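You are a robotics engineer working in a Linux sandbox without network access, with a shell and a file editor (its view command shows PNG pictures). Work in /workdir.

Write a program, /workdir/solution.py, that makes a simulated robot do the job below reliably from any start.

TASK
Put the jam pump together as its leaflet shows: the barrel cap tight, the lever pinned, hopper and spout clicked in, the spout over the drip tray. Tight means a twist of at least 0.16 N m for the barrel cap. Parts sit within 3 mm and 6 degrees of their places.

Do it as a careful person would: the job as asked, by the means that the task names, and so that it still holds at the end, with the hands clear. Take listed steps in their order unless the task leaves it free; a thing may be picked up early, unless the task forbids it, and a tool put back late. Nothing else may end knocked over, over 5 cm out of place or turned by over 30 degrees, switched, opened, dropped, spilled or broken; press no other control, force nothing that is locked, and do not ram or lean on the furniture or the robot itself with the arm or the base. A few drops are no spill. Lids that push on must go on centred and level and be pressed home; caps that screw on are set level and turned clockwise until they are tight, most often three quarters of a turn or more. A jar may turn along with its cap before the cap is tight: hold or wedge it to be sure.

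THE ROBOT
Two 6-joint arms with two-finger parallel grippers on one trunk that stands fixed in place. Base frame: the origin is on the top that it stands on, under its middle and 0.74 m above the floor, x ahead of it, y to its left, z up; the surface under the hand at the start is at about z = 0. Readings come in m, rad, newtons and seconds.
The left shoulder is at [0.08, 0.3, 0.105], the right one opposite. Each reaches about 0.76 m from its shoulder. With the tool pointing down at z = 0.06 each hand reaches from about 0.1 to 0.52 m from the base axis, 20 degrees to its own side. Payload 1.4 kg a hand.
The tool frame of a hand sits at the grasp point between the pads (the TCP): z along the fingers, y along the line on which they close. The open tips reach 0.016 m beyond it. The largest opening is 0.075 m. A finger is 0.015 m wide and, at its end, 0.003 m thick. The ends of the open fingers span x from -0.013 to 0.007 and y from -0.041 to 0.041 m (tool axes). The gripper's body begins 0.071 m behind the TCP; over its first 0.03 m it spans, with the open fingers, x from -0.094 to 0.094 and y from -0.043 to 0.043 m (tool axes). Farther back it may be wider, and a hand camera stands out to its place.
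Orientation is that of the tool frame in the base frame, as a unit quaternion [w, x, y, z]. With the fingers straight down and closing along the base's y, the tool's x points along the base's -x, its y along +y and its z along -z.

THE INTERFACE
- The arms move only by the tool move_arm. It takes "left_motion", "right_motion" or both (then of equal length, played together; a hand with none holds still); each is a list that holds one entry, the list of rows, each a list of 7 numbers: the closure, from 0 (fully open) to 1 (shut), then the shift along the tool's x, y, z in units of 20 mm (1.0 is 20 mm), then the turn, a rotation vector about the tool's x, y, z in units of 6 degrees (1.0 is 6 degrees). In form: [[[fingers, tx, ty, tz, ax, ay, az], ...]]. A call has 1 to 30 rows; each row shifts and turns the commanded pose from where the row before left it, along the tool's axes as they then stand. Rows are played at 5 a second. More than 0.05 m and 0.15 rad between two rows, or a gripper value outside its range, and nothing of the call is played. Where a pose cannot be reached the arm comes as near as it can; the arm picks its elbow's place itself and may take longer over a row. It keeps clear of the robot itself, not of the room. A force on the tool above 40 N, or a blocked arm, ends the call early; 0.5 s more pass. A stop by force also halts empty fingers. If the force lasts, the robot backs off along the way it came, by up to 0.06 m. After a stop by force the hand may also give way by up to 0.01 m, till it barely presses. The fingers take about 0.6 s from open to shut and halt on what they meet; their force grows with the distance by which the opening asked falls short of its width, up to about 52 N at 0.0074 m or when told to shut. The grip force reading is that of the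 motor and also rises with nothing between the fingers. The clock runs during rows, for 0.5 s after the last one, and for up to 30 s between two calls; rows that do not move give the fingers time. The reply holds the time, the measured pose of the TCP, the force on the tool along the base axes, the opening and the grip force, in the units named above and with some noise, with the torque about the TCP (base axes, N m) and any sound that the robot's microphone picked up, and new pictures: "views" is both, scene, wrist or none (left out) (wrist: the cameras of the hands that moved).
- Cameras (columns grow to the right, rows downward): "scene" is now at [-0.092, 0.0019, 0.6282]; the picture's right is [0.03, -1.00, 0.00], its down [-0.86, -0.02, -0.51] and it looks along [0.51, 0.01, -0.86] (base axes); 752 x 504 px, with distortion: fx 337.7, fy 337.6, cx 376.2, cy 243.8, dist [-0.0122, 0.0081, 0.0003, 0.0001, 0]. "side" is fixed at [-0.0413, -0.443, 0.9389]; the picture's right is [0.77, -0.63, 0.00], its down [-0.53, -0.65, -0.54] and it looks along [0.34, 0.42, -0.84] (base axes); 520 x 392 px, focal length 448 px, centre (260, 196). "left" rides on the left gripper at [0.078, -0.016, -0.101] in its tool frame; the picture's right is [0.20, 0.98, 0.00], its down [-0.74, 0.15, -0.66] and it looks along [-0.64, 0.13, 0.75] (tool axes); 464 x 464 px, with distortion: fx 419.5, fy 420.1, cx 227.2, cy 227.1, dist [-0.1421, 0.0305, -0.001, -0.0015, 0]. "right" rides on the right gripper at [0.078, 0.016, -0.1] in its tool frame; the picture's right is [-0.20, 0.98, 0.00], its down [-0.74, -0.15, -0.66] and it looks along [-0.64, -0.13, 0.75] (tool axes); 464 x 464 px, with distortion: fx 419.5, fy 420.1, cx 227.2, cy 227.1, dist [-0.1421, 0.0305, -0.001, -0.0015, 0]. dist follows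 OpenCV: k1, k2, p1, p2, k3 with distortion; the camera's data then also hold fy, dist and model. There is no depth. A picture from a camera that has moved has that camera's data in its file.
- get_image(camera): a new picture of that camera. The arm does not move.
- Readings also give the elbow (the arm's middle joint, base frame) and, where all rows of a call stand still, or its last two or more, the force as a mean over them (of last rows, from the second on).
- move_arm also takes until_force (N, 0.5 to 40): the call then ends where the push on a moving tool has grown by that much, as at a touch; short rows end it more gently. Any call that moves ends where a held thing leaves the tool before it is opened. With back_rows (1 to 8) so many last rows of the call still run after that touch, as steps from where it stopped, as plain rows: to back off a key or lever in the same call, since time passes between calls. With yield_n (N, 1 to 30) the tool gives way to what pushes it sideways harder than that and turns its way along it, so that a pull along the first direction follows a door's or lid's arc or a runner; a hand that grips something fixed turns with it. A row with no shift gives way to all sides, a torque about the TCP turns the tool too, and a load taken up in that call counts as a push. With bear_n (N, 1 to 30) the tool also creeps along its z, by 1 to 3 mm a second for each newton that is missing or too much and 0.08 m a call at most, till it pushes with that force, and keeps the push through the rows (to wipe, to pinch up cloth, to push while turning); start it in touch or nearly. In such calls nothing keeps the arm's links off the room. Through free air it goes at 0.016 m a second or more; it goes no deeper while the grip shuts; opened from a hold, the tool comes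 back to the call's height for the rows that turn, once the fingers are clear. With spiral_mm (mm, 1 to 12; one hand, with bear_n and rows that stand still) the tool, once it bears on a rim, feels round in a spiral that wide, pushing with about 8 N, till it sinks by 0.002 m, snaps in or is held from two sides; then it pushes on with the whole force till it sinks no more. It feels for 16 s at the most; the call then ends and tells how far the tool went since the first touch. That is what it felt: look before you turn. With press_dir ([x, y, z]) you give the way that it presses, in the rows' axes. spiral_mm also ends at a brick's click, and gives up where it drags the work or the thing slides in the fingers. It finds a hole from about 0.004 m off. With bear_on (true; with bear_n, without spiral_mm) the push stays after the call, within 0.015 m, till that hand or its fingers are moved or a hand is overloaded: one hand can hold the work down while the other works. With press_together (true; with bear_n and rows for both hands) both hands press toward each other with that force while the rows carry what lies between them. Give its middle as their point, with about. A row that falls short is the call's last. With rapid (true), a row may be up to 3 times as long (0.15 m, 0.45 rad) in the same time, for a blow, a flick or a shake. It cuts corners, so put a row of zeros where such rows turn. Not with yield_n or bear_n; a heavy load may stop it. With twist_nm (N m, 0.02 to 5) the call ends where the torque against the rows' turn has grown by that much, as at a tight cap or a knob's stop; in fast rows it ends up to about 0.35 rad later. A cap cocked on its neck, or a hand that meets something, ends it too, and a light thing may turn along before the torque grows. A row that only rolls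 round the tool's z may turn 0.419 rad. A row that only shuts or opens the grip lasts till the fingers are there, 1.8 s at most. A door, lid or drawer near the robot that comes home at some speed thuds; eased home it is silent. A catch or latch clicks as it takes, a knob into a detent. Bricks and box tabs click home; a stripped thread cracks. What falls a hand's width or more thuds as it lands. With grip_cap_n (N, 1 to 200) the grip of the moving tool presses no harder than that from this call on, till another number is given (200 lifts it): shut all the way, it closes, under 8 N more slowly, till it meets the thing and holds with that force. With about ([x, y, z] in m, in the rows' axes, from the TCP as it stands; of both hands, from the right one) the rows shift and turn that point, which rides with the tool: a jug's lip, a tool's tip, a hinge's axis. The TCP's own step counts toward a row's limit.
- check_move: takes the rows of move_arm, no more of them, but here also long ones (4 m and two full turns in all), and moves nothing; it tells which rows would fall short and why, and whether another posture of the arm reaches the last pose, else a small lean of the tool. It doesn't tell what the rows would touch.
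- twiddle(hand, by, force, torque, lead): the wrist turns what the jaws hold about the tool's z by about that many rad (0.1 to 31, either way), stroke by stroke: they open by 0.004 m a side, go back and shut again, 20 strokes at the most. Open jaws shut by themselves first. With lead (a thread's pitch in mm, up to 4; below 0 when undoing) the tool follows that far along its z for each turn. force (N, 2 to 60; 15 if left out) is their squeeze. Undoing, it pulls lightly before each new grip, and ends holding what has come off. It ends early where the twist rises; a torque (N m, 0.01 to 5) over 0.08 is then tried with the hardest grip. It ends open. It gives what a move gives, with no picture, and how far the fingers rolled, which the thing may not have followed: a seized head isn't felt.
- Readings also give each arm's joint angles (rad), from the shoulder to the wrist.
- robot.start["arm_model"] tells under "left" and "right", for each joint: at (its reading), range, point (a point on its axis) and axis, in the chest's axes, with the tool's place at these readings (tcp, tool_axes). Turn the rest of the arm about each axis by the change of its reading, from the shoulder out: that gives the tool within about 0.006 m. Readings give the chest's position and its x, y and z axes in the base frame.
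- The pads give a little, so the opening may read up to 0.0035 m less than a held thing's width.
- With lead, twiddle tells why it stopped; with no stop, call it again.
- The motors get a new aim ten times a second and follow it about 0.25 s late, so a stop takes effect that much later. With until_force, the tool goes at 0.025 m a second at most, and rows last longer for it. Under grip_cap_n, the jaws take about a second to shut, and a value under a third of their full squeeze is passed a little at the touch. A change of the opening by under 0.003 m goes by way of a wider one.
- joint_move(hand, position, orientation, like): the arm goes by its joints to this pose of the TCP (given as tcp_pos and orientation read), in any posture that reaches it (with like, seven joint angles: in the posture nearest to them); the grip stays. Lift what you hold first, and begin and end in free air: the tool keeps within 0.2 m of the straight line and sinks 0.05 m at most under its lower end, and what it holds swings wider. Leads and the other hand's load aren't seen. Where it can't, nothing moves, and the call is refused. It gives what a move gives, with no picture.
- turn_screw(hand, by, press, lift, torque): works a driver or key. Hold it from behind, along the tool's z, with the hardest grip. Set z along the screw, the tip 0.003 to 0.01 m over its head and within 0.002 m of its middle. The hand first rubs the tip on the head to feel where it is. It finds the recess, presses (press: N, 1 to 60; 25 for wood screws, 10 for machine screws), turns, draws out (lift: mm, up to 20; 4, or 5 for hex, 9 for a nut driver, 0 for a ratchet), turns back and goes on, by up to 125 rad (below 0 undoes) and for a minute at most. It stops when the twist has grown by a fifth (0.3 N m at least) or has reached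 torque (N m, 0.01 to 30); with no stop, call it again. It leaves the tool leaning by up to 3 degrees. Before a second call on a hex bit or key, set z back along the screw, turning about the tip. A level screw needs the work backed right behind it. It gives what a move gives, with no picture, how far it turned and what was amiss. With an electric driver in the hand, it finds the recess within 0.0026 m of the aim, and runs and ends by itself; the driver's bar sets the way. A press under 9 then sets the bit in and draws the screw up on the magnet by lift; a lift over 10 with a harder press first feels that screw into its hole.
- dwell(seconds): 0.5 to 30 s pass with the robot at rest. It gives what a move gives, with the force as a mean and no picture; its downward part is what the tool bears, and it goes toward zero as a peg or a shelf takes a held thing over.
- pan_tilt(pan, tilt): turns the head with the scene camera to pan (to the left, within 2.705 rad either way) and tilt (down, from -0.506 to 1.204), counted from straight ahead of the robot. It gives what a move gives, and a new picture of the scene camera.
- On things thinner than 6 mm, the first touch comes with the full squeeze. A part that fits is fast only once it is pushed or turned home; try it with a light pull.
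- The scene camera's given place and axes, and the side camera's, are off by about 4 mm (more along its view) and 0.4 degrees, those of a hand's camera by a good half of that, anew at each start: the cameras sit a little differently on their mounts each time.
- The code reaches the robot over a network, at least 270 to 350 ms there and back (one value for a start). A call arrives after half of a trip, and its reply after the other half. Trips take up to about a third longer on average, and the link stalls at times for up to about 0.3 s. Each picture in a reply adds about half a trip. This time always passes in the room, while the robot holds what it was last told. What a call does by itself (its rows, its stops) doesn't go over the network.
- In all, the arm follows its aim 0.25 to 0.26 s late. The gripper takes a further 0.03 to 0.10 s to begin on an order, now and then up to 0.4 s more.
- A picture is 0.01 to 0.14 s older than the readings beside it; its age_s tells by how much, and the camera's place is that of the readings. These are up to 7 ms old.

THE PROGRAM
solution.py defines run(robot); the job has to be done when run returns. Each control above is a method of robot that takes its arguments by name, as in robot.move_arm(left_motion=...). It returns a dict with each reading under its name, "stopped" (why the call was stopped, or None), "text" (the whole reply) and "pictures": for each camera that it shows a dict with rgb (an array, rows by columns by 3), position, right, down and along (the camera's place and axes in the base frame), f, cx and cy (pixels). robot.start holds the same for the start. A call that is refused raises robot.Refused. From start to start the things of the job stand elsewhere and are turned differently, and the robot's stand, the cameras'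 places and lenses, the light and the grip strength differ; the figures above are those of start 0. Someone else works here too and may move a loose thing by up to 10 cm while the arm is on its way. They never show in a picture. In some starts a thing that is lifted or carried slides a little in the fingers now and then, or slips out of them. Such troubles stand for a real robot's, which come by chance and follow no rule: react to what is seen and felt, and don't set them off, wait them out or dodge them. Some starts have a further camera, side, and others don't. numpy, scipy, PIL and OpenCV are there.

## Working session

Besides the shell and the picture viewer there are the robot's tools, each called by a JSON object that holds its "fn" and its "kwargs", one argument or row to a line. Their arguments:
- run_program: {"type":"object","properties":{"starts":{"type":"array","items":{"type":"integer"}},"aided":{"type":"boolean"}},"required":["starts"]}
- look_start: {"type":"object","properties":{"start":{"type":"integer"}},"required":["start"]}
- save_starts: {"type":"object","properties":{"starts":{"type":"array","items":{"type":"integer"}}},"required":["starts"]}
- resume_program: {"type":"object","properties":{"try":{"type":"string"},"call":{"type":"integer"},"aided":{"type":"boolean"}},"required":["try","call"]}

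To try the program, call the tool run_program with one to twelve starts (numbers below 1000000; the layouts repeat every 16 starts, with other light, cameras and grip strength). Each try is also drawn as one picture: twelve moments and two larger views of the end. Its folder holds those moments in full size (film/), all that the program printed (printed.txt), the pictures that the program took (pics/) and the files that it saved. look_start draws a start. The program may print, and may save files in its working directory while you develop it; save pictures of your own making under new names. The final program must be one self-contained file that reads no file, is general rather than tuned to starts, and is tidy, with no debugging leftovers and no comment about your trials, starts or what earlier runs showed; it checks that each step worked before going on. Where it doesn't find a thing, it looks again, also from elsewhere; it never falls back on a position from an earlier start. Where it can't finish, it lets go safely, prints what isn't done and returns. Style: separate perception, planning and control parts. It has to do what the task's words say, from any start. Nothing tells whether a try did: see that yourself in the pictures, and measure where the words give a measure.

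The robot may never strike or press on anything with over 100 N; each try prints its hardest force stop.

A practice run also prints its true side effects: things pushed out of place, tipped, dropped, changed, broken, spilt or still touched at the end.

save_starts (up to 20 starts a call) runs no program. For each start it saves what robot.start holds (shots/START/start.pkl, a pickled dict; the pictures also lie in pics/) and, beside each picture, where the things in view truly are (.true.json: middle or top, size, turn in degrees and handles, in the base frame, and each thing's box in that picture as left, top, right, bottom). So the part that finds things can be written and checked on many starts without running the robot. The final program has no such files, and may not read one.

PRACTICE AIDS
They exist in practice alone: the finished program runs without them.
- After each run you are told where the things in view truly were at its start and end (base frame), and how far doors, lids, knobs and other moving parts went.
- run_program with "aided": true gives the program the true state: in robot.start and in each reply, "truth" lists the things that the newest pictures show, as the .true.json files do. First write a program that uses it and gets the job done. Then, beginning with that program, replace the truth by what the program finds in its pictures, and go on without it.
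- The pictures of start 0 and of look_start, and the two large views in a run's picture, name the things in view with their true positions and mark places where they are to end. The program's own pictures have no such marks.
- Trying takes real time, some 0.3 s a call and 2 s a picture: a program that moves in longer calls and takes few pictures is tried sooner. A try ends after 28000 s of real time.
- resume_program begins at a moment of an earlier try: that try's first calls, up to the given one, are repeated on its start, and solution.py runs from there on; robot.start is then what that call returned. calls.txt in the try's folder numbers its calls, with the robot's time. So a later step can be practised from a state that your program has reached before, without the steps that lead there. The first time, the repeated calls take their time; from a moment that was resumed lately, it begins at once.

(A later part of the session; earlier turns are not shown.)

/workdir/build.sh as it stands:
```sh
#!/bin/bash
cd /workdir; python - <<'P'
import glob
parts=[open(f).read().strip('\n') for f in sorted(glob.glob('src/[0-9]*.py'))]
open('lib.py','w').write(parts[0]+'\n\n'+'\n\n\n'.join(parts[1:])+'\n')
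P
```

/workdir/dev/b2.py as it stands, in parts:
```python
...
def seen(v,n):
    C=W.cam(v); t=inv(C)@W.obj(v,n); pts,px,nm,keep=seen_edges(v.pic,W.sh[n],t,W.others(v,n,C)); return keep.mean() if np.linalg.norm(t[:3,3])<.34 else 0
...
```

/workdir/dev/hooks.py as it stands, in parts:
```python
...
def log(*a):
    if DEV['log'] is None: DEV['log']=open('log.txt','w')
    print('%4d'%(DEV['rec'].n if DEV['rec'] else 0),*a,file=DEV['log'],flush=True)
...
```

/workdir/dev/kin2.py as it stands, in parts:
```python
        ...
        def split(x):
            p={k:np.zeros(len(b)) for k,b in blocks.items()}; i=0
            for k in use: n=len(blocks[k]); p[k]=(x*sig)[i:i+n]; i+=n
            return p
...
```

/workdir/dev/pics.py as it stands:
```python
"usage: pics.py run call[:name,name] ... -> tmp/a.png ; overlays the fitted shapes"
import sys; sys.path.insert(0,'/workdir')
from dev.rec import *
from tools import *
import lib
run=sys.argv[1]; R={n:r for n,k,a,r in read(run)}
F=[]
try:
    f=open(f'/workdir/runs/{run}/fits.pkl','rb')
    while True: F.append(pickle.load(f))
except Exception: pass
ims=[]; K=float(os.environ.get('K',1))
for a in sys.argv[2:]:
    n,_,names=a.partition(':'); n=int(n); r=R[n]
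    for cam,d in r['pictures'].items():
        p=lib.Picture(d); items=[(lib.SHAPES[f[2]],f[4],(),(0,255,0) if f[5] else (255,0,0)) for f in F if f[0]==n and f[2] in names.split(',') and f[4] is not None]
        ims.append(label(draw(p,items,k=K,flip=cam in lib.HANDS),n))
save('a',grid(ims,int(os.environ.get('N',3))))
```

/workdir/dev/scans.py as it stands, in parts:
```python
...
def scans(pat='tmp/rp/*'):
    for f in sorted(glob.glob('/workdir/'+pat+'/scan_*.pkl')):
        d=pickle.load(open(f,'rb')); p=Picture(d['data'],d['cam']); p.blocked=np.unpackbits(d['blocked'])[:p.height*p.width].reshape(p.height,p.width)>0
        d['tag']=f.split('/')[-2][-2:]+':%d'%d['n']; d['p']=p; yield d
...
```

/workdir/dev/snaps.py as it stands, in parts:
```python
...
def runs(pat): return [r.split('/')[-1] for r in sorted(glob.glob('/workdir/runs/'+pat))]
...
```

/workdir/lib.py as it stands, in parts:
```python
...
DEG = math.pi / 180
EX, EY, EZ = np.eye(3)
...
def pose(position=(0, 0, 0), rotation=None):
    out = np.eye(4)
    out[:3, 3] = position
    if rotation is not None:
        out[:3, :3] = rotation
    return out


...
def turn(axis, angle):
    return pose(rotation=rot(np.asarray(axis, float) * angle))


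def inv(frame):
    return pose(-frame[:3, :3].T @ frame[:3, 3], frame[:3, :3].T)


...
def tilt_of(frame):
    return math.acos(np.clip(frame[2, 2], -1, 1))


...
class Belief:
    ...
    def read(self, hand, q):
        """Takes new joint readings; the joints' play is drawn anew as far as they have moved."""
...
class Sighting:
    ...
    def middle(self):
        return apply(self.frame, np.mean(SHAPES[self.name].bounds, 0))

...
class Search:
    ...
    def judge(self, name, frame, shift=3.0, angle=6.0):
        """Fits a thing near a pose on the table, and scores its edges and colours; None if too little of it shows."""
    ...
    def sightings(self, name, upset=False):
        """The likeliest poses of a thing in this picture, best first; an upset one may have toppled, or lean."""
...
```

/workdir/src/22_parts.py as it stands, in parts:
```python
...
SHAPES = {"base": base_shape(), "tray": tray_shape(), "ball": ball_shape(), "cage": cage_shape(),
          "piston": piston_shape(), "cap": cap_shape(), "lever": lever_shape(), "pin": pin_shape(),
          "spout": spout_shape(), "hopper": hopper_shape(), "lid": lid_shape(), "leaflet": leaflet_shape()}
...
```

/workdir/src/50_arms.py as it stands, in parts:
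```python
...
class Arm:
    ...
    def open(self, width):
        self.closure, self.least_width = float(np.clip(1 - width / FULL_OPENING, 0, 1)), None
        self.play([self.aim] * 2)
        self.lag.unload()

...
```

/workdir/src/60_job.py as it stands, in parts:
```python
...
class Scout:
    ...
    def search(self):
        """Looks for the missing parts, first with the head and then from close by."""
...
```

```bash
cd /workdir && awk '($1>=430 && $1<=448)||($1>=495 && $1<=511)' runs/023_start126/log.txt | grep -v "route" | cut -c1-170; N=4 K=0.6 ./py dev/pics.py 023_start126 432:lever 445:lever 447:lever 510:lever
```

```text
 430     shut w 17.8 F 33.8 True
 432      fit l lever BAD sup 0.50 n 155 sur 3.0 d [0.9 1.9 2.4] [-0.4 -0.5  2.7] vs truth [ 0.1 -1.7 -1.7]
 433    misses lid False sup 0.88 n 349 sur 0.5
 433    misses hopper False sup 0.78 n 536 sur 0.2
 433    misses spout False sup 0.81 n 187 sur 1.2
 433    misses pin False sup 0.85 n 197 sur 0.8
 433   MOVE lever 0.68 right ('99/85/86', array([-125.1,    0. ,   20.1])) False MEET [310.2   2.1 152.6] [44.8 25.6 32.9] 0.7s
 439      fit l lever BAD sup 0.52 n 126 sur 3.8 d [2.1 7.4 2.4] [-1.  -0.9  6.2] vs truth [-1.4 -1.7  0.6]
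 443      fit r lever BAD sup 0.55 n 172 sur 2.1 d [ 0.4  7.9 -5.4] [2.  3.7 6.1] vs truth [-1.4 -1.7  0.6]
 443    misses lever False sup 0.55 n 172 sur 2.1
 443      fit r base OK  sup 0.79 n 800 sur 1.0 d [-0.4  0.7 -0.5] [-0.1  0.1  0.1] vs truth [0.9 1.6 0.1]
 443      fit r tray OK  sup 0.68 n 306 sur 1.4 d [ 1.4 -0.3 -1.5] [ 0.3 -0.7 -0.5] vs truth [ 0.4 -0.7 -1.4]
 443      fit r ball BAD None vs truth [ 0.4 -0.4  0.2]
 444     settle 1 calls [-0.2 -0.7 -1.5] 0.31 deg sag [ 1. -0.  0.  0. -1.  0.] play [0. 3. 5. 4. 1. 1.]
 445      fit r lever OK  sup 0.62 n 176 sur 1.7 d [ 2.5  9.9 -1.5] [-1.9  3.   6.5] vs truth [ 1.7 -0.1  3.4]
 445      fit r base OK  sup 0.83 n 720 sur 0.9 d [-0.3  0.3 -0.6] [-0.1  0.1  0.1] vs truth [0.9 1.6 0.1]
 445      fit r tray OK  sup 0.74 n 277 sur 3.9 d [-4.2 -3.5  5.7] [0.7 0.9 0.9] vs truth [-0.6 -0.6 -0.3]
 445      fit r ball BAD None vs truth [ 0.4 -0.4  0.2]
 446     settle 1 calls [-0.4 -0.   0.6] 0.23 deg sag [ 1.  0.  0. -1. -0.  0.] play [0. 3. 5. 4. 1. 1.]
 447      fit r lever BAD sup 0.32 n 219 sur 3.3 d [-4.2 -0.1  3.7] [-0.2 -0.4  0.1] vs truth [ 2.1 -0.4  3.5]
 447    misses lever True sup 0.32 n 219 sur 3.3
 447 TROUBLE the lever is not where it was
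 495     shut w 17.8 F 34.9 True
 497      fit l lever OK  sup 0.78 n 109 sur 2.2 d [ 1.4  0.1 -0.7] [-0.7 -1.2  1.8] vs truth [ 2.  -0.6 -1.3]
 498    misses lid False sup 0.88 n 349 sur 0.6
 498    misses hopper False None
 498    misses spout False None
 498    misses pin False None
 498   MOVE lever 1.42 right ('98/-95/89', array([-62.1,   0. ,  20.1])) False MEET [354.7  47.1 194.2] [38.3 12.8 -3.9] 0.8s
 502      fit l lever OK  sup 0.88 n 102 sur 1.0 d [ 1.3 -0.4 -0.1] [-1.3  0.7  3.5] vs truth [ 0.7 -1.1 -1.8]
 506      fit r lever OK  sup 0.71 n 154 sur 2.5 d [ 2.4 -0.4 -0.5] [-2.4  6.  -1.7] vs truth [ 4.8 -3.9  4.6]
 506      fit r base OK  sup 0.82 n 391 sur 1.7 d [-0.8  0.9 -0.5] [-0.1 -0.   0.3] vs truth [0.8 1.6 0.1]
 506      fit r ball BAD None vs truth [ 0.4 -0.4  0.2]
 506      fit r cage BAD None vs truth [ 0.2  0.5 -1.3]
 506      fit r piston OK  sup 0.86 n 54 sur 0.6 d [-0.4  0.1 -0. ] [-0.1  0.1  0. ] vs truth [ 0.6  0.1 -0.2]
 506      fit r cap OK  sup 0.79 n 167 sur 0.7 d [ 0.6 -0.  -1. ] [ 0.7  0.1 -0. ] vs truth [ 1.1  0.2 -0.5]
 506      fit r leaflet BAD sup 0.47 n 56 sur 1.2 d [ 0.   0.5 -0.1] [ 0.1  0.1 -0.1] vs truth [-1.  -0.  -0.5]
 507     settle 1 calls [-0.7  0.4  1. ] 0.25 deg sag [-2.  0.  0.  0. -3. -2.] play [1. 3. 5. 4. 1. 1.]
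 508      fit r lever OK  sup 0.58 n 125 sur 3.2 d [ 2.7 -1.2 -0.5] [-0.4 -0.6 -0.6] vs truth [ 7.1 -4.2  4. ]
 508      fit r base OK  sup 0.82 n 459 sur 1.6 d [ 1.2 -0.3 -0.1] [-0.  -0.1 -0.1] vs truth [0.9 1.6 0.1]
 508      fit r ball BAD None vs truth [ 0.4 -0.4  0.2]
 508      fit r cage BAD None vs truth [ 0.2  0.5 -1.3]
 508      fit r piston OK  sup 0.81 n 56 sur 0.6 d [-0.4  0.1  1. ] [ 0.1 -0.2 -0. ] vs truth [ 0.5  0.1 -0.1]
 508      fit r cap OK  sup 0.82 n 171 sur 0.4 d [ 0.2 -0.2 -0.1] [-0.  0. -0.] vs truth [ 1.1  0.1 -0.6]
 508      fit r leaflet BAD sup 0.48 n 55 sur 0.7 d [ 0.9 -0.1 -1. ] [ 0.   0.  -0.1] vs truth [-1.  -0.  -0.5]
 509     settle 1 calls [ 0.5 -0.2 -1.7] 0.56 deg sag [-0. -2. -0.  0.  0.  0.] play [1. 3. 5. 4. 2. 2.]
 510      fit r lever BAD sup 0.49 n 160 sur 3.9 d [ 2.6 -0.  -2.7] [-0.7 -0.2 -0.2] vs truth [ 6.7 -4.2  4.3]
 510    misses lever True sup 0.49 n 160 sur 3.9
 510 TROUBLE the lever is not where it was
```

View /workdir/tmp/a.png

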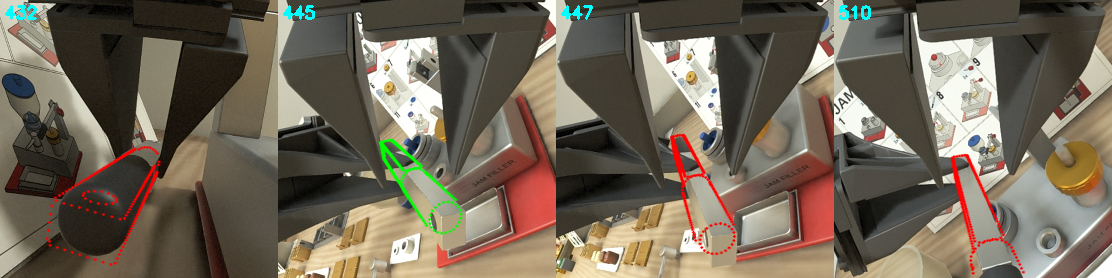

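```bash
cd /workdir && grep -n "def lever_shape" -A18 src/22_parts.py; awk '($1>=396 && $1<=429)' runs/023_start126/log.txt | grep "lever" | cut -c1-170; N=3 K=0.9 ./py dev/pics.py 023_start126 405:lever 506:lever 510:lever
```

```text
76:def lever_shape():
77-    """Its origin is under the hole; the handle points along -x."""
78-    s = Shape(2.0, "grey")
79-    s.box(-101.4, 9.8, -5.85, 5.85, 0, 17.7)
80-    s.rectangle(-101.4, 9.8, -5.85, 5.85, 17.7, trim=0.5)
81-    for y in (-5.85, 5.85):
82-        s.line((-101.4, y, 0.2), (9.8, y, 0.2))
83-        s.line((9.8, y, 0), (9.8, y, 17.7))
84-        s.circle((0, y, 9), 4.5, EY)
85-    s.colour = "black"
86-    s.rod((-150, 0, 9), (-102, 0, 9), 8.8)
87-    s.circle((-152.5, 0, 9), 7.4, EX)
88-    s.circle((-101.4, 0, 9), 8.8, EX)
89-    return s
90-
91-
92-def pin_shape():
93-    """Its origin is under the head's inner face; the shaft points along y."""
94-    s = Shape(1.2, "grey")
 396   LOSE lever {'name': 'pump lever', 'centre': [0.492, 0.033, 0.008], 'size': [0.018, 0.163, 0.018], 'yaw': -84.0, 'tilt': 90, 'foot_top_z': [-0.003, 0.019]}
 399   scan scene camera missing ['lever'] 2.8s
 400   scan scene camera missing ['lever'] 0.9s
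 401   scan scene camera missing ['lever'] 0.4s
 405    sight lever 1.25 YES close err 3 tilt 91/90 yaw 89
 405      fit l lever OK  sup 0.68 n 276 sur 0.4 d [0.3 1.  0.2] [-0.5 -0.   0.3] vs truth [-0.9  0.6 -1.3]
 407      fit l lever OK  sup 0.76 n 275 sur 1.2 d [ 3.4  5.9 -0.7] [0.  1.1 0.7] vs truth [-0.   3.7  3.2]
 411      fit l lever OK  sup 0.70 n 282 sur 5.3 d [-4.3 -5.1 -0.3] [-3.5  0.8 -2.1] vs truth [ 0.1  0.2 -1. ]
 416      fit l lever OK  sup 0.78 n 276 sur 1.7 d [ 0.2 -0.6 -0.3] [-0.5  0.3 -0.2] vs truth [ 0.2  0.4 -1. ]
 416   STUDY lever err 3 tilt 91/90 yaw 89 -> err 2 tilt 87/90 yaw 91
 416   MOVE lever 0.49 left ('-83/40', array([-64.9,  11.7,   9.6])) False PINCH 2.2s
 421      fit l lever OK  sup 0.84 n 145 sur 1.5 d [-1.9 -2.2  0. ] [-2.6 -0.2 -2.2] vs truth [-0.1 -1.2  0.4]
 427      fit l lever OK  sup 0.61 n 216 sur 1.2 d [-0.8 -0.6 -0.6] [0.5 0.2 0.1] vs truth [-0.2 -1.9 -0.1]
```

View /workdir/tmp/a.png

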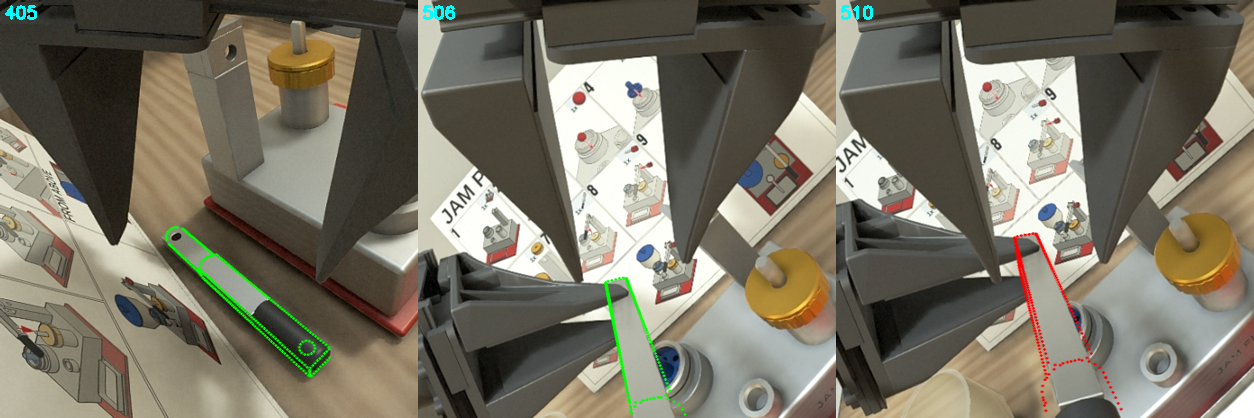

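```bash
cd /workdir && ./build.sh && cat dev/scans.py | head -30; cat dev/t_lean.py; ./py dev/t_lean.py 023_start126:lever:396:410
```

```text
import sys,glob; sys.path.insert(0,'/workdir')
from dev.data import *
def scans(pat='tmp/rp/*'):
    for f in sorted(glob.glob('/workdir/'+pat+'/scan_*.pkl')):
        d=pickle.load(open(f,'rb')); p=Picture(d['data'],d['cam']); p.blocked=np.unpackbits(d['blocked'])[:p.height*p.width].reshape(p.height,p.width)>0
        d['tag']=f.split('/')[-2][-2:]+':%d'%d['n']; d['p']=p; yield d
def solids(d,but=()):
    return [(STAND,pose())]+[(SHAPES[n],F) for n,F in d['things'].items() if n not in but]+[(SURROUNDINGS,d['things']['leaflet'])]
def search(d,but=()): return Search(d['p'],d['camera'],d['area'],solids(d,but))
def shown(d,but=()):
    S=search(d,but); im=d['p'].rgb.copy(); im[~S.open_table]=im[~S.open_table]//2+(60,0,60)
    return label(np.ascontiguousarray(im),d['tag'])
"sightings of the missing upset part in the scans of a run"
from dev.snaps import *
import time
for spec in sys.argv[1:]:
    run,name,a,b=spec.split(':')
    for d in scans('runs/'+run):
        if not int(a)<=d['n']<=int(b) or name not in d['missing']: continue
        S=search(d); t=time.time(); seen=S.sightings(name,True); T=d['truth'][name]
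        print(run[-3:],d['n'],d['cam'][0],name,'true tilt',T.get('tilt'),'%.1fs'%(time.time()-t),' | '.join('%.2f err %.0f tilt %.0f z %.0f'%(s.merit,np.linalg.norm(middle(name,s.frame)-T['centre'])*1000,tilt_of(s.frame)/DEG,s.middle[2]*1000) for s in seen[:3]))
126 399 s lever true tilt 90 2.6s 
126 400 s lever true tilt 90 0.6s 
126 401 s lever true tilt 90 0.0s 
126 405 l lever true tilt 90 2.2s 0.15 err 3 tilt 91 z 7 | 0.05 err 3 tilt 0 z 9 | -0.11 err 14 tilt 87 z 18
```

```bash
cd /workdir && cat > tmp/t_flip.py <<'EOF'
from dev.snaps import *
import time
for r in runs('02[23]_*'):
  for d in scans('runs/'+r):
    if 'lever' not in d['missing'] or d['n']<100: continue
    S=search(d); seen=S.sightings('lever',True); T=d['truth']['lever']
    if not seen: continue
    out=[]
    mid=pose(np.mean(SHAPES['lever'].bounds,0))
    for s in seen[:2]:
        f=S.judge('lever',s.frame@mid@turn(EZ if abs(s.frame[2,2])>.7 else EY,math.pi)@inv(mid))
        out.append('%.2f err %.0f tilt %.0f -> %s'%(s.merit,np.linalg.norm(middle('lever',s.frame)-T['centre'])*1000,tilt_of(s.frame)/DEG,f and '%.2f'%f.merit))
    print(r[-3:],d['n'],d['cam'][0],'true tilt',T.get('tilt'),' | '.join(out),flush=True)
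EOF
timeout 400 ./py tmp/t_flip.py
```

```text
103 413 s true tilt 0 0.41 err 5 tilt 0 -> 0.02 | 0.05 err 8 tilt 92 -> -0.12
103 414 s true tilt 0 -0.80 err 879 tilt 88 -> -0.77 | -0.86 err 920 tilt 0 -> -0.51
103 418 l true tilt 0 0.29 err 4 tilt 0 -> 0.04 | 0.27 err 4 tilt 0 -> 0.03
105 481 s true tilt 0 0.33 err 2 tilt 0 -> 0.16 | 0.27 err 3 tilt 77 -> 0.20
105 483 s true tilt 0 0.32 err 2 tilt 0 -> 0.16 | 0.15 err 3 tilt 98 -> 0.03
105 507 s true tilt 7 0.08 err 4 tilt 7 -> 0.17 | -0.01 err 3 tilt 77 -> 0.13
105 509 s true tilt 7 0.17 err 2 tilt 5 -> 0.12 | 0.14 err 4 tilt 7 -> 0.17
105 518 l true tilt 7 -0.18 err 943 tilt 0 -> -0.22 | -1.02 err 857 tilt 0 -> -0.90
105 521 l true tilt 7 -0.02 err 909 tilt 76 -> -0.05 | -0.14 err 936 tilt 104 -> -0.20
105 534 r true tilt 7 -0.88 err 605 tilt 90 -> -0.92 | -0.93 err 601 tilt 0 -> -0.94
105 538 r true tilt 7 -0.03 err 14 tilt 8 -> 0.01 | -0.09 err 28 tilt 7 -> -0.29
105 542 l true tilt 7 -0.96 err 318 tilt 33 -> -0.84
105 546 l true tilt 7 0.32 err 2 tilt 7 -> 0.06 | 0.13 err 2 tilt 7 -> 0.33
105 556 s true tilt 7 0.14 err 3 tilt 7 -> 0.18 | -0.03 err 6 tilt 80 -> 0.12
105 558 s true tilt 7 0.19 err 2 tilt 5 -> 0.13 | 0.12 err 4 tilt 8 -> 0.18
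105 561 l true tilt 7 -0.00 err 3 tilt 101 -> 0.16 | -0.01 err 8 tilt 6 -> 0.29
105 574 s true tilt 7 0.11 err 4 tilt 7 -> 0.18 | -0.04 err 7 tilt 79 -> 0.04
105 576 s true tilt 7 0.19 err 2 tilt 5 -> 0.15 | 0.15 err 4 tilt 8 -> 0.19
105 580 r true tilt 7 0.06 err 2 tilt 6 -> -0.05
105 587 s true tilt 7 0.11 err 4 tilt 7 -> 0.14 | -0.05 err 4 tilt 80 -> 0.08
105 589 s true tilt 7 0.17 err 2 tilt 5 -> 0.12 | 0.10 err 10 tilt 104 -> 0.04
105 592 l true tilt 7 0.12 err 2 tilt 6 -> 0.40 | 0.00 err 7 tilt 90 -> -0.08
105 605 s true tilt 7 0.09 err 3 tilt 7 -> 0.18 | -0.03 err 4 tilt 80 -> 0.11
105 607 s true tilt 7 0.19 err 2 tilt 5 -> 0.15 | 0.11 err 4 tilt 7 -> 0.20
105 610 l true tilt 7 0.31 err 2 tilt 7 -> 0.12 | 0.11 err 6 tilt 6 -> 0.32
105 620 s true tilt 7 0.08 err 4 tilt 8 -> 0.17 | -0.01 err 3 tilt 77 -> 0.14
105 622 s true tilt 7 0.20 err 2 tilt 5 -> 0.13 | 0.15 err 4 tilt 8 -> 0.20
105 625 l true tilt 7 0.38 err 2 tilt 7 -> 0.05 | 0.20 err 4 tilt 7 -> 0.35
105 639 s true tilt 7 0.12 err 3 tilt 6 -> 0.16 | -0.03 err 3 tilt 77 -> 0.15
105 641 s true tilt 7 0.14 err 4 tilt 8 -> 0.17 | 0.08 err 10 tilt 104 -> 0.05
105 644 l true tilt 7 0.11 err 6 tilt 4 -> 0.31 | 0.05 err 19 tilt 97 -> 0.12
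109 551 s true tilt 0 0.10 err 1 tilt 0 -> -0.65 | 0.01 err 4 tilt 91 -> -0.34
109 552 s true tilt 0 0.45 err 2 tilt 0 -> 0.04 | 0.31 err 5 tilt 89 -> 0.14
109 553 s true tilt 0 -0.95 err 48 tilt 0 -> -0.97 | -1.08 err 49 tilt 90 -> -1.04
109 558 l true tilt 0 0.41 err 0 tilt 0 -> 0.10 | 0.15 err 1 tilt 94 -> 0.08
t96 357 s true tilt 90 0.42 err 4 tilt 91 -> 0.02 | 0.10 err 4 tilt 0 -> -0.12
t96 358 s true tilt 90 -0.26 err 1020 tilt 103 -> -0.34 | -0.35 err 983 tilt 76 -> -0.24
t96 362 r true tilt 90 0.35 err 2 tilt 93 -> -0.14 | -0.09 err 2 tilt 84 -> 0.27
t96 381 s true tilt 90 -0.09 err 2 tilt 93 -> -0.68 | -0.24 err 13 tilt 94 -> -0.60
t96 382 s true tilt 90 -0.30 err 823 tilt 102 -> -0.36 | -0.32 err 830 tilt 103 -> -0.42
t98 361 s true tilt 0 -0.11 err 57 tilt 96 -> -0.25 | -0.17 err 53 tilt 0 -> -0.37
t98 362 s true tilt 0 -0.32 err 799 tilt 79 -> -0.26 | -0.39 err 834 tilt 102 -> -0.54
t98 369 r true tilt 0 -0.14 err 18 tilt 0 -> -0.49 | -0.84 err 312 tilt 0 -> None
t98 386 s true tilt 90 0.17 err 3 tilt 92 -> 0.03 | 0.01 err 4 tilt 0 -> -0.09
t98 387 s true tilt 90 -0.37 err 797 tilt 79 -> -0.26 | -0.44 err 844 tilt 102 -> -0.51
t98 392 r true tilt 90 0.24 err 2 tilt 89 -> -0.16 | -0.31 err 73 tilt 91 -> -0.53
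112 362 s true tilt 0 0.31 err 4 tilt 0 -> 0.10 | 0.22 err 6 tilt 104 -> 0.14
112 363 s true tilt 0 -0.49 err 915 tilt 80 -> -0.53 | -0.55 err 966 tilt 103 -> -0.69
112 368 r true tilt 0 0.53 err 5 tilt 0 -> -0.17 | 0.07 err 4 tilt 88 -> -0.05
112 381 s true tilt 0 0.33 err 4 tilt 0 -> 0.04 | 0.20 err 5 tilt 79 -> 0.02
112 382 s true tilt 0 -0.46 err 992 tilt 79 -> -0.51 | -0.53 err 1040 tilt 103 -> -0.65
112 386 r true tilt 0 0.23 err 11 tilt 0 -> 0.14 | 0.12 err 5 tilt 0 -> 0.51
112 406 s true tilt 0 0.30 err 3 tilt 0 -> 0.05 | 0.17 err 4 tilt 79 -> 0.02
112 407 s true tilt 0 -0.49 err 989 tilt 80 -> -0.52 | -0.49 err 1036 tilt 104 -> -0.66
113 460 s true tilt 0 0.38 err 1 tilt 0 -> 0.01 | 0.07 err 4 tilt 0 -> 0.39
113 462 s true tilt 0 0.28 err 2 tilt 0 -> 0.01 | 0.00 err 49 tilt 0 -> -0.25
117 397 s true tilt 0 0.26 err 4 tilt 0 -> 0.03 | 0.24 err 4 tilt 0 -> 0.03
117 398 s true tilt 0 -0.15 err 1081 tilt 0 -> -0.20 | -0.23 err 922 tilt 78 -> -0.16
117 402 r true tilt 0 -0.08 err 3 tilt 88 -> -0.04 | -0.25 err 25 tilt 95 -> -0.29
120 390 s true tilt 90 -0.29 err 580 tilt 0 -> -0.60 | -0.32 err 598 tilt 0 -> -0.44
120 391 s true tilt 90 0.45 err 10 tilt 90 -> 0.23 | 0.23 err 5 tilt 90 -> 0.43
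120 392 s true tilt 90 0.36 err 10 tilt 87 -> 0.19 | 0.23 err 39 tilt 93 -> 0.29
120 395 r true tilt 90 -0.03 err 7 tilt 96 -> 0.25 | -0.15 err 4 tilt 0 -> -0.06
123 513 s true tilt 0 0.29 err 4 tilt 0 -> 0.11 | 0.11 err 7 tilt 0 -> 0.28
123 514 s true tilt 0 0.02 err 5 tilt 0 -> 0.10 | -0.14 err 52 tilt 0 -> -0.40
123 515 s true tilt 0 -1.04 err 491 tilt 0 -> -0.98
126 405 l true tilt 90 0.15 err 3 tilt 91 -> 0.35 | 0.05 err 3 tilt 0 -> -0.10
126 473 s true tilt 90 0.37 err 2 tilt 100 -> 0.20 | 0.19 err 2 tilt 0 -> 0.02
126 474 s true tilt 90 -0.35 err 921 tilt 0 -> -0.64 | -0.54 err 896 tilt 97 -> -0.67
126 478 l true tilt 90 0.58 err 3 tilt 92 -> 0.36 | 0.37 err 1 tilt 88 -> 0.58
126 534 s true tilt 90 0.38 err 3 tilt 101 -> 0.24 | 0.20 err 3 tilt 80 -> 0.42
126 535 s true tilt 90 -0.45 err 785 tilt 0 -> -0.63
126 536 s true tilt 90 -0.12 err 49 tilt 78 -> -0.16 | -0.20 err 50 tilt 89 -> -0.23
126 540 l true tilt 90 0.58 err 3 tilt 88 -> 0.40 | 0.40 err 6 tilt 89 -> 0.60
```

```bash
cd /workdir && grep -n "opaque\|hides(" src/*.py | cut -c1-190; grep -n "def hides" -B1 -A28 src/20_shapes.py; grep -n "def visible\|def outline\|def edge" -A22 src/30_edges.py src/20_shapes.py | cut -c1-170 | head -60
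```

```text
src/20_shapes.py:8:    The first `opaque` solids (all, if that is None) block the view. Each solid is also kept as a convex patch with
src/20_shapes.py:16:        self.opaque, self.colour = None, colour
src/20_shapes.py:159:    def hides(self, points, eye, grow):
src/20_shapes.py:163:        is_round, axes, middles, halves = (column[:self.opaque] for column in self._solids)
src/22_parts.py:124:    s.opaque, s.colour = 1, None
src/30_edges.py:79:    keep[keep] = ~shape.hides(points[keep], back[:3, 3], -0.5 * MM)
src/30_edges.py:82:        keep[keep] = ~other.hides(apply(other_back, local[keep]), other_back[:3, 3], grow)
src/36_finding.py:122:        return [shape.hides(apply(inv(placed), points), inv(placed)[:3, 3], margin) for shape, placed in self.known]
src/36_finding.py:355:            shown[shown] = ~shape.hides(apply(back, points[shown]), apply(back, camera[:3, 3]), margin)
158-
159:    def hides(self, points, eye, grow):
160-        """Which points have one of the solids, grown by that much, between them and the eye."""
161-        if not self.solids:
162-            return np.zeros(len(points), bool)
163-        is_round, axes, middles, halves = (column[:self.opaque] for column in self._solids)
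164-        start, ray = (points - middles) @ axes, (eye - points) @ axes + 1e-10
165-        halves = np.maximum(halves + grow, 0.1 * MM)
166-        first, second = (-halves - start) / ray, (halves - start) / ray
167-        near, far = np.minimum(first, second), np.maximum(first, second)
168-        enter = np.maximum(np.maximum(near[..., 0], near[..., 1]), np.maximum(near[..., 2], 0))
169-        leave = np.minimum(np.minimum(far[..., 0], far[..., 1]), np.minimum(far[..., 2], 1))
170-        (x, y), (dx, dy) = start[is_round].transpose(2, 0, 1)[:2], ray[is_round].transpose(2, 0, 1)[:2]
171-        a, b = dx * dx + dy * dy, dx * x + dy * y
172-        root = np.sqrt(np.maximum(b * b - a * (x * x + y * y - halves[is_round, :, 0] ** 2), 0))
173-        enter[is_round] = np.maximum(enter[is_round], (-b - root) / a)
174-        leave[is_round] = np.minimum(leave[is_round], (-b + root) / a)
175-        return ((enter < leave) & (leave < 1)).any(0)
176-
177-
src/30_edges.py:50:    def edge_maps(self):
src/30_edges.py-51-        """Edge strength, from 0 to 1, across each of eight directions, with an empty border."""
src/30_edges.py-52-        if self._edge_maps is None:
src/30_edges.py-53-            gx = cv2.Sobel(self.tone, cv2.CV_32F, 1, 0, scale=0.125)
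src/30_edges.py-54-            gy = cv2.Sobel(self.tone, cv2.CV_32F, 0, 1, scale=0.125)
src/30_edges.py-55-            xx, yy, xy = (gx * gx).mean(2), (gy * gy).mean(2), (gx * gy).mean(2)
src/30_edges.py-56-            size = strength(np.sqrt(xx + yy)) * ~self.blocked
src/30_edges.py-57-            maps = []
src/30_edges.py-58-            for angle in np.arange(8) * math.pi / 8:
src/30_edges.py-59-                c, s = math.cos(angle), math.sin(angle)
src/30_edges.py-60-                share = (c * c * xx + 2 * c * s * xy + s * s * yy) / (xx + yy + 1e-9)
src/30_edges.py-61-                maps.append((size * share ** 3).astype(np.float32))
src/30_edges.py-62-            self._edge_maps = np.pad(maps, ((0, 0), (MAP_BORDER, MAP_BORDER), (MAP_BORDER, MAP_BORDER)))
src/30_edges.py-63-        return self._edge_maps
src/30_edges.py-64-
src/30_edges.py-65-
src/30_edges.py-66-def strength(gradient):
src/30_edges.py-67-    return gradient ** 2 / (gradient ** 2 + 0.022 ** 2)
src/30_edges.py-68-
src/30_edges.py-69-
src/30_edges.py-70-def seen_edges(picture, shape, placed, others=()):
src/30_edges.py-71-    """The shape's visible edge points, with their pixels and normals, when it is placed so in the camera's axes."""
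src/30_edges.py-72-    back = inv(placed)
--
src/30_edges.py:106:def edge_jacobian(picture, placed, points, normals):
src/30_edges.py-107-    """How far each edge pixel moves along its normal for a small motion of the shape in its own axes."""
src/30_edges.py-108-    local = apply(placed, points)
src/30_edges.py-109-    pixels = picture.project(local)
src/30_edges.py-110-    slope = np.stack([((picture.project(local + 1e-5 * axis) - pixels) * normals).sum(1) for axis in np.eye(3)], 1)
src/30_edges.py-111-    slope = slope @ placed[:3, :3] / 1e-5
src/30_edges.py-112-    return np.c_[slope, np.cross(points, slope)]
src/30_edges.py-113-
src/30_edges.py-114-
src/30_edges.py-115-class Fit:
src/30_edges.py-116-    """A shape's pose in the camera's axes, what the picture tells about it, and how well the edges agree."""
src/30_edges.py-117-
src/30_edges.py-118-    def __init__(self, placed, information, support, count):
src/30_edges.py-119-        self.placed, self.information, self.support, self.count = placed, information, support, count
src/30_edges.py-120-        self.surprise = 0.0
src/30_edges.py-121-
src/30_edges.py-122-
src/30_edges.py-123-def refine(picture, shape, start, expected, covariance, others=(), sigmas=(3, 3, 2, 2, 1.4, 1.0, 1.0)):
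src/30_edges.py-124-    """Pulls the shape onto the edges near start, held back by a prior on its pose."""
src/30_edges.py-125-    placed, prior = start, np.linalg.inv(covariance)
src/30_edges.py-126-    information, support, count = np.zeros((6, 6)), 0.0, 0
src/30_edges.py-127-    for sigma in sigmas:
src/30_edges.py-128-        points, pixels, normals, _ = seen_edges(picture, shape, placed, others)
--
src/20_shapes.py:133:    def edges_from(self, eye):
src/20_shapes.py-134-        """Edge points and their tangents, with the outlines as they are seen from eye."""
src/20_shapes.py-135-        points, tangents = [self.points], [self.tangents]
src/20_shapes.py-136-        a, b, ra, rb, share = np.split(self._limbs, (3, 6, 7, 8), axis=1)
src/20_shapes.py-137-        length = np.linalg.norm(b - a, axis=1, keepdims=True)
src/20_shapes.py-138-        axis = (b - a) / length
src/20_shapes.py-139-        along = ((eye - a) * axis).sum(1, keepdims=True)
src/20_shapes.py-140-        across = eye - a - axis * along
src/20_shapes.py-141-        reach = np.linalg.norm(across, axis=1, keepdims=True) + 1e-9
src/20_shapes.py-142-        cosine = (ra + (rb - ra) / length * along) / reach
src/20_shapes.py-143-        seen = np.abs(cosine[:, 0]) < 1
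src/20_shapes.py-144-        aside = np.sqrt(np.maximum(1 - cosine ** 2, 0)) * np.cross(axis, across)
```

```bash
cd /workdir && cat > tmp/t_gone.py <<'EOF'
import glob,re
for f in sorted(glob.glob('runs/0[12]*/log.txt')):
    if f<'runs/019': continue
    L=open(f).read().split('\n'); last=0
    for i,l in enumerate(L):
        if 'MOVE' in l: last=i
        m=re.search(r'misses (\w+) True',l)
        if m and 'TROUBLE' in L[i+1]:
            fits=[re.search(r'(OK |BAD) (sup \S+|None)',x)[0] for x in L[last:i] if re.search(r'fit . %s '%m[1],x)]
            e=re.search(r'vs truth (.*)',L[i-1]); 
            print(f[5:-8],l.split()[0],m[1],'MEET' if 'MEET' in L[last] else 'PINCH' if 'PINCH' in L[last] else '',fits,e and e[1])
EOF
./py tmp/t_gone.py | cut -c1-170 | awk '!/126 .* hopper/' | head -50
```

```text
019_start48 523 spout  ['BAD sup 0.21'] [ 216.1 -181.8   75. ]
019_start48 575 spout  ['BAD sup 0.17'] [ 217.6 -196.2   76.7]
019_start48 623 spout  ['BAD sup 0.35'] [ 196.8 -183.1   69.9]
019_start48 670 spout  ['BAD sup 0.45'] [ 211.1 -186.8   77.7]
019_start48 722 spout  ['BAD sup 0.17'] [ 207.4 -192.8   66. ]
019_start48 755 spout MEET ['BAD sup 0.37', 'BAD sup 0.38'] [5.4 1.3 2.8]
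019_start48 762 spout MEET ['BAD sup 0.43', 'BAD sup 0.26'] [4.5 1.3 1.9]
019_start52 54 tray  ['BAD sup 0.37'] [-12.2  83.   -0.8]
019_start57 269 cap  ['BAD sup 0.18'] [-76.4 -14.1   0.1]
019_start59 148 tray  ['BAD sup 0.45'] [150.6 198.6  10.6]
019_start59 200 tray  ['OK  sup 0.65', 'BAD sup 0.49'] [146.7 188.    4.9]
019_start59 259 tray  ['BAD sup 0.49'] [154.1 195.1   8.2]
019_start62 271 cage  ['BAD sup 0.44'] [-11.   -4.6  -4.9]
019_start62 630 hopper  ['BAD sup 0.09'] [54.2 55.1 -0. ]
019_start62 683 hopper  ['BAD sup 0.22'] [310.4 136.   73.1]
021_start85 828 lid  ['BAD sup 0.11'] [ 68.2 -28.9  -1. ]
021_start89 570 lid  ['BAD sup 0.27'] [-85.7   1.5  -0.8]
022_start101 114 tray  ['BAD sup 0.30'] [58.4 54.3 -4.2]
022_start101 126 tray  ['BAD sup 0.49'] [-0.6  0.6 -8.8]
022_start101 141 tray  ['BAD sup 0.53'] [-1.9  1.5 -8.8]
022_start101 159 tray  ['BAD sup 0.53', 'BAD sup 0.49'] [-0.6 -1.8 -8.7]
022_start101 175 tray  ['BAD sup 0.52'] [-2.  -0.  -8.8]
022_start101 191 tray  ['BAD sup 0.52'] [-0.4 -1.  -8.7]
022_start101 207 tray  ['BAD sup 0.54', 'BAD sup 0.51'] [-1.8 -0.1 -8.7]
022_start101 225 tray  ['BAD sup 0.54', 'BAD sup 0.48'] [-0.4  2.  -8.7]
022_start103 166 cage  ['BAD sup 0.18'] [ 21.1 -20.3  -0.5]
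022_start103 1002 spout  ['BAD sup 0.22'] [ 26.7 -13.7  49.4]
022_start103 1047 spout  ['BAD sup 0.46'] [ 42.7 -30.   73.7]
022_start105 552 lever  ['BAD sup 0.50'] [ 0.6 -1.2 -8.1]
022_start105 569 lever  ['OK  sup 0.56', 'BAD sup 0.53'] [ 5.6  3.  -7.8]
022_start105 584 lever  ['BAD sup 0.50'] [-0.7  3.6 -8.1]
022_start105 600 lever  ['BAD sup 0.54', 'BAD sup 0.38'] [ 2.2  2.3 -8.1]
022_start105 616 lever  ['BAD sup 0.50'] [ 0.6 -2.2 -8.1]
022_start105 633 lever  ['BAD sup 0.54', 'BAD sup 0.38'] [ 1.6  0.1 -8.1]
022_start106 53 tray  ['BAD sup 0.28'] [-57.1 -69.3  -0.9]
022_start109 90 tray  ['BAD sup 0.11'] [10.4 94.1 -0.8]
022_start97 541 spout MEET ['OK  sup 0.70', 'BAD sup 0.31'] [-2.3 -6.2  6.8]
022_start97 550 spout MEET ['BAD sup 0.62', 'BAD sup 0.23'] [-3.8 -4.8  7.1]
022_start97 560 spout MEET ['BAD sup 0.80', 'BAD sup 0.36'] [-1.3 -7.1  6.8]
022_start97 570 spout MEET ['BAD sup 0.70', 'BAD sup 0.21'] [-3.2 -6.4  5.9]
022_start97 580 spout MEET ['BAD sup 0.77', 'BAD sup 0.17'] [-5.3 -6.4  5.4]
022_start97 589 spout MEET ['BAD sup 0.73', 'BAD sup 0.15'] [-2.4 -8.4  2. ]
022_start97 598 spout MEET ['BAD sup 0.72', 'BAD sup 0.28'] [-3.3 -7.2  6.1]
022_start97 607 spout MEET ['BAD sup 0.64', 'BAD sup 0.31'] [-1.6 -7.4  7.1]
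023_start112 378 lever  ['BAD sup 0.20'] [-65.1  65.7  -0.3]
023_start113 194 cage PINCH ['BAD sup 0.50'] [ 1.2 -1.2 -7. ]
023_start115 879 spout MEET ['BAD sup 0.25', 'BAD sup 0.41'] [ 1.8 -3.7  2.6]
023_start115 888 spout MEET ['OK  sup 0.48', 'BAD sup 0.29'] [-0.8 -1.4 10. ]
023_start115 897 spout MEET ['BAD sup 0.52', 'BAD sup 0.31'] [-6.   2.8  6.2]
023_start117 245 cap  ['BAD sup 0.17'] [-39.7  30.2   0. ]
```

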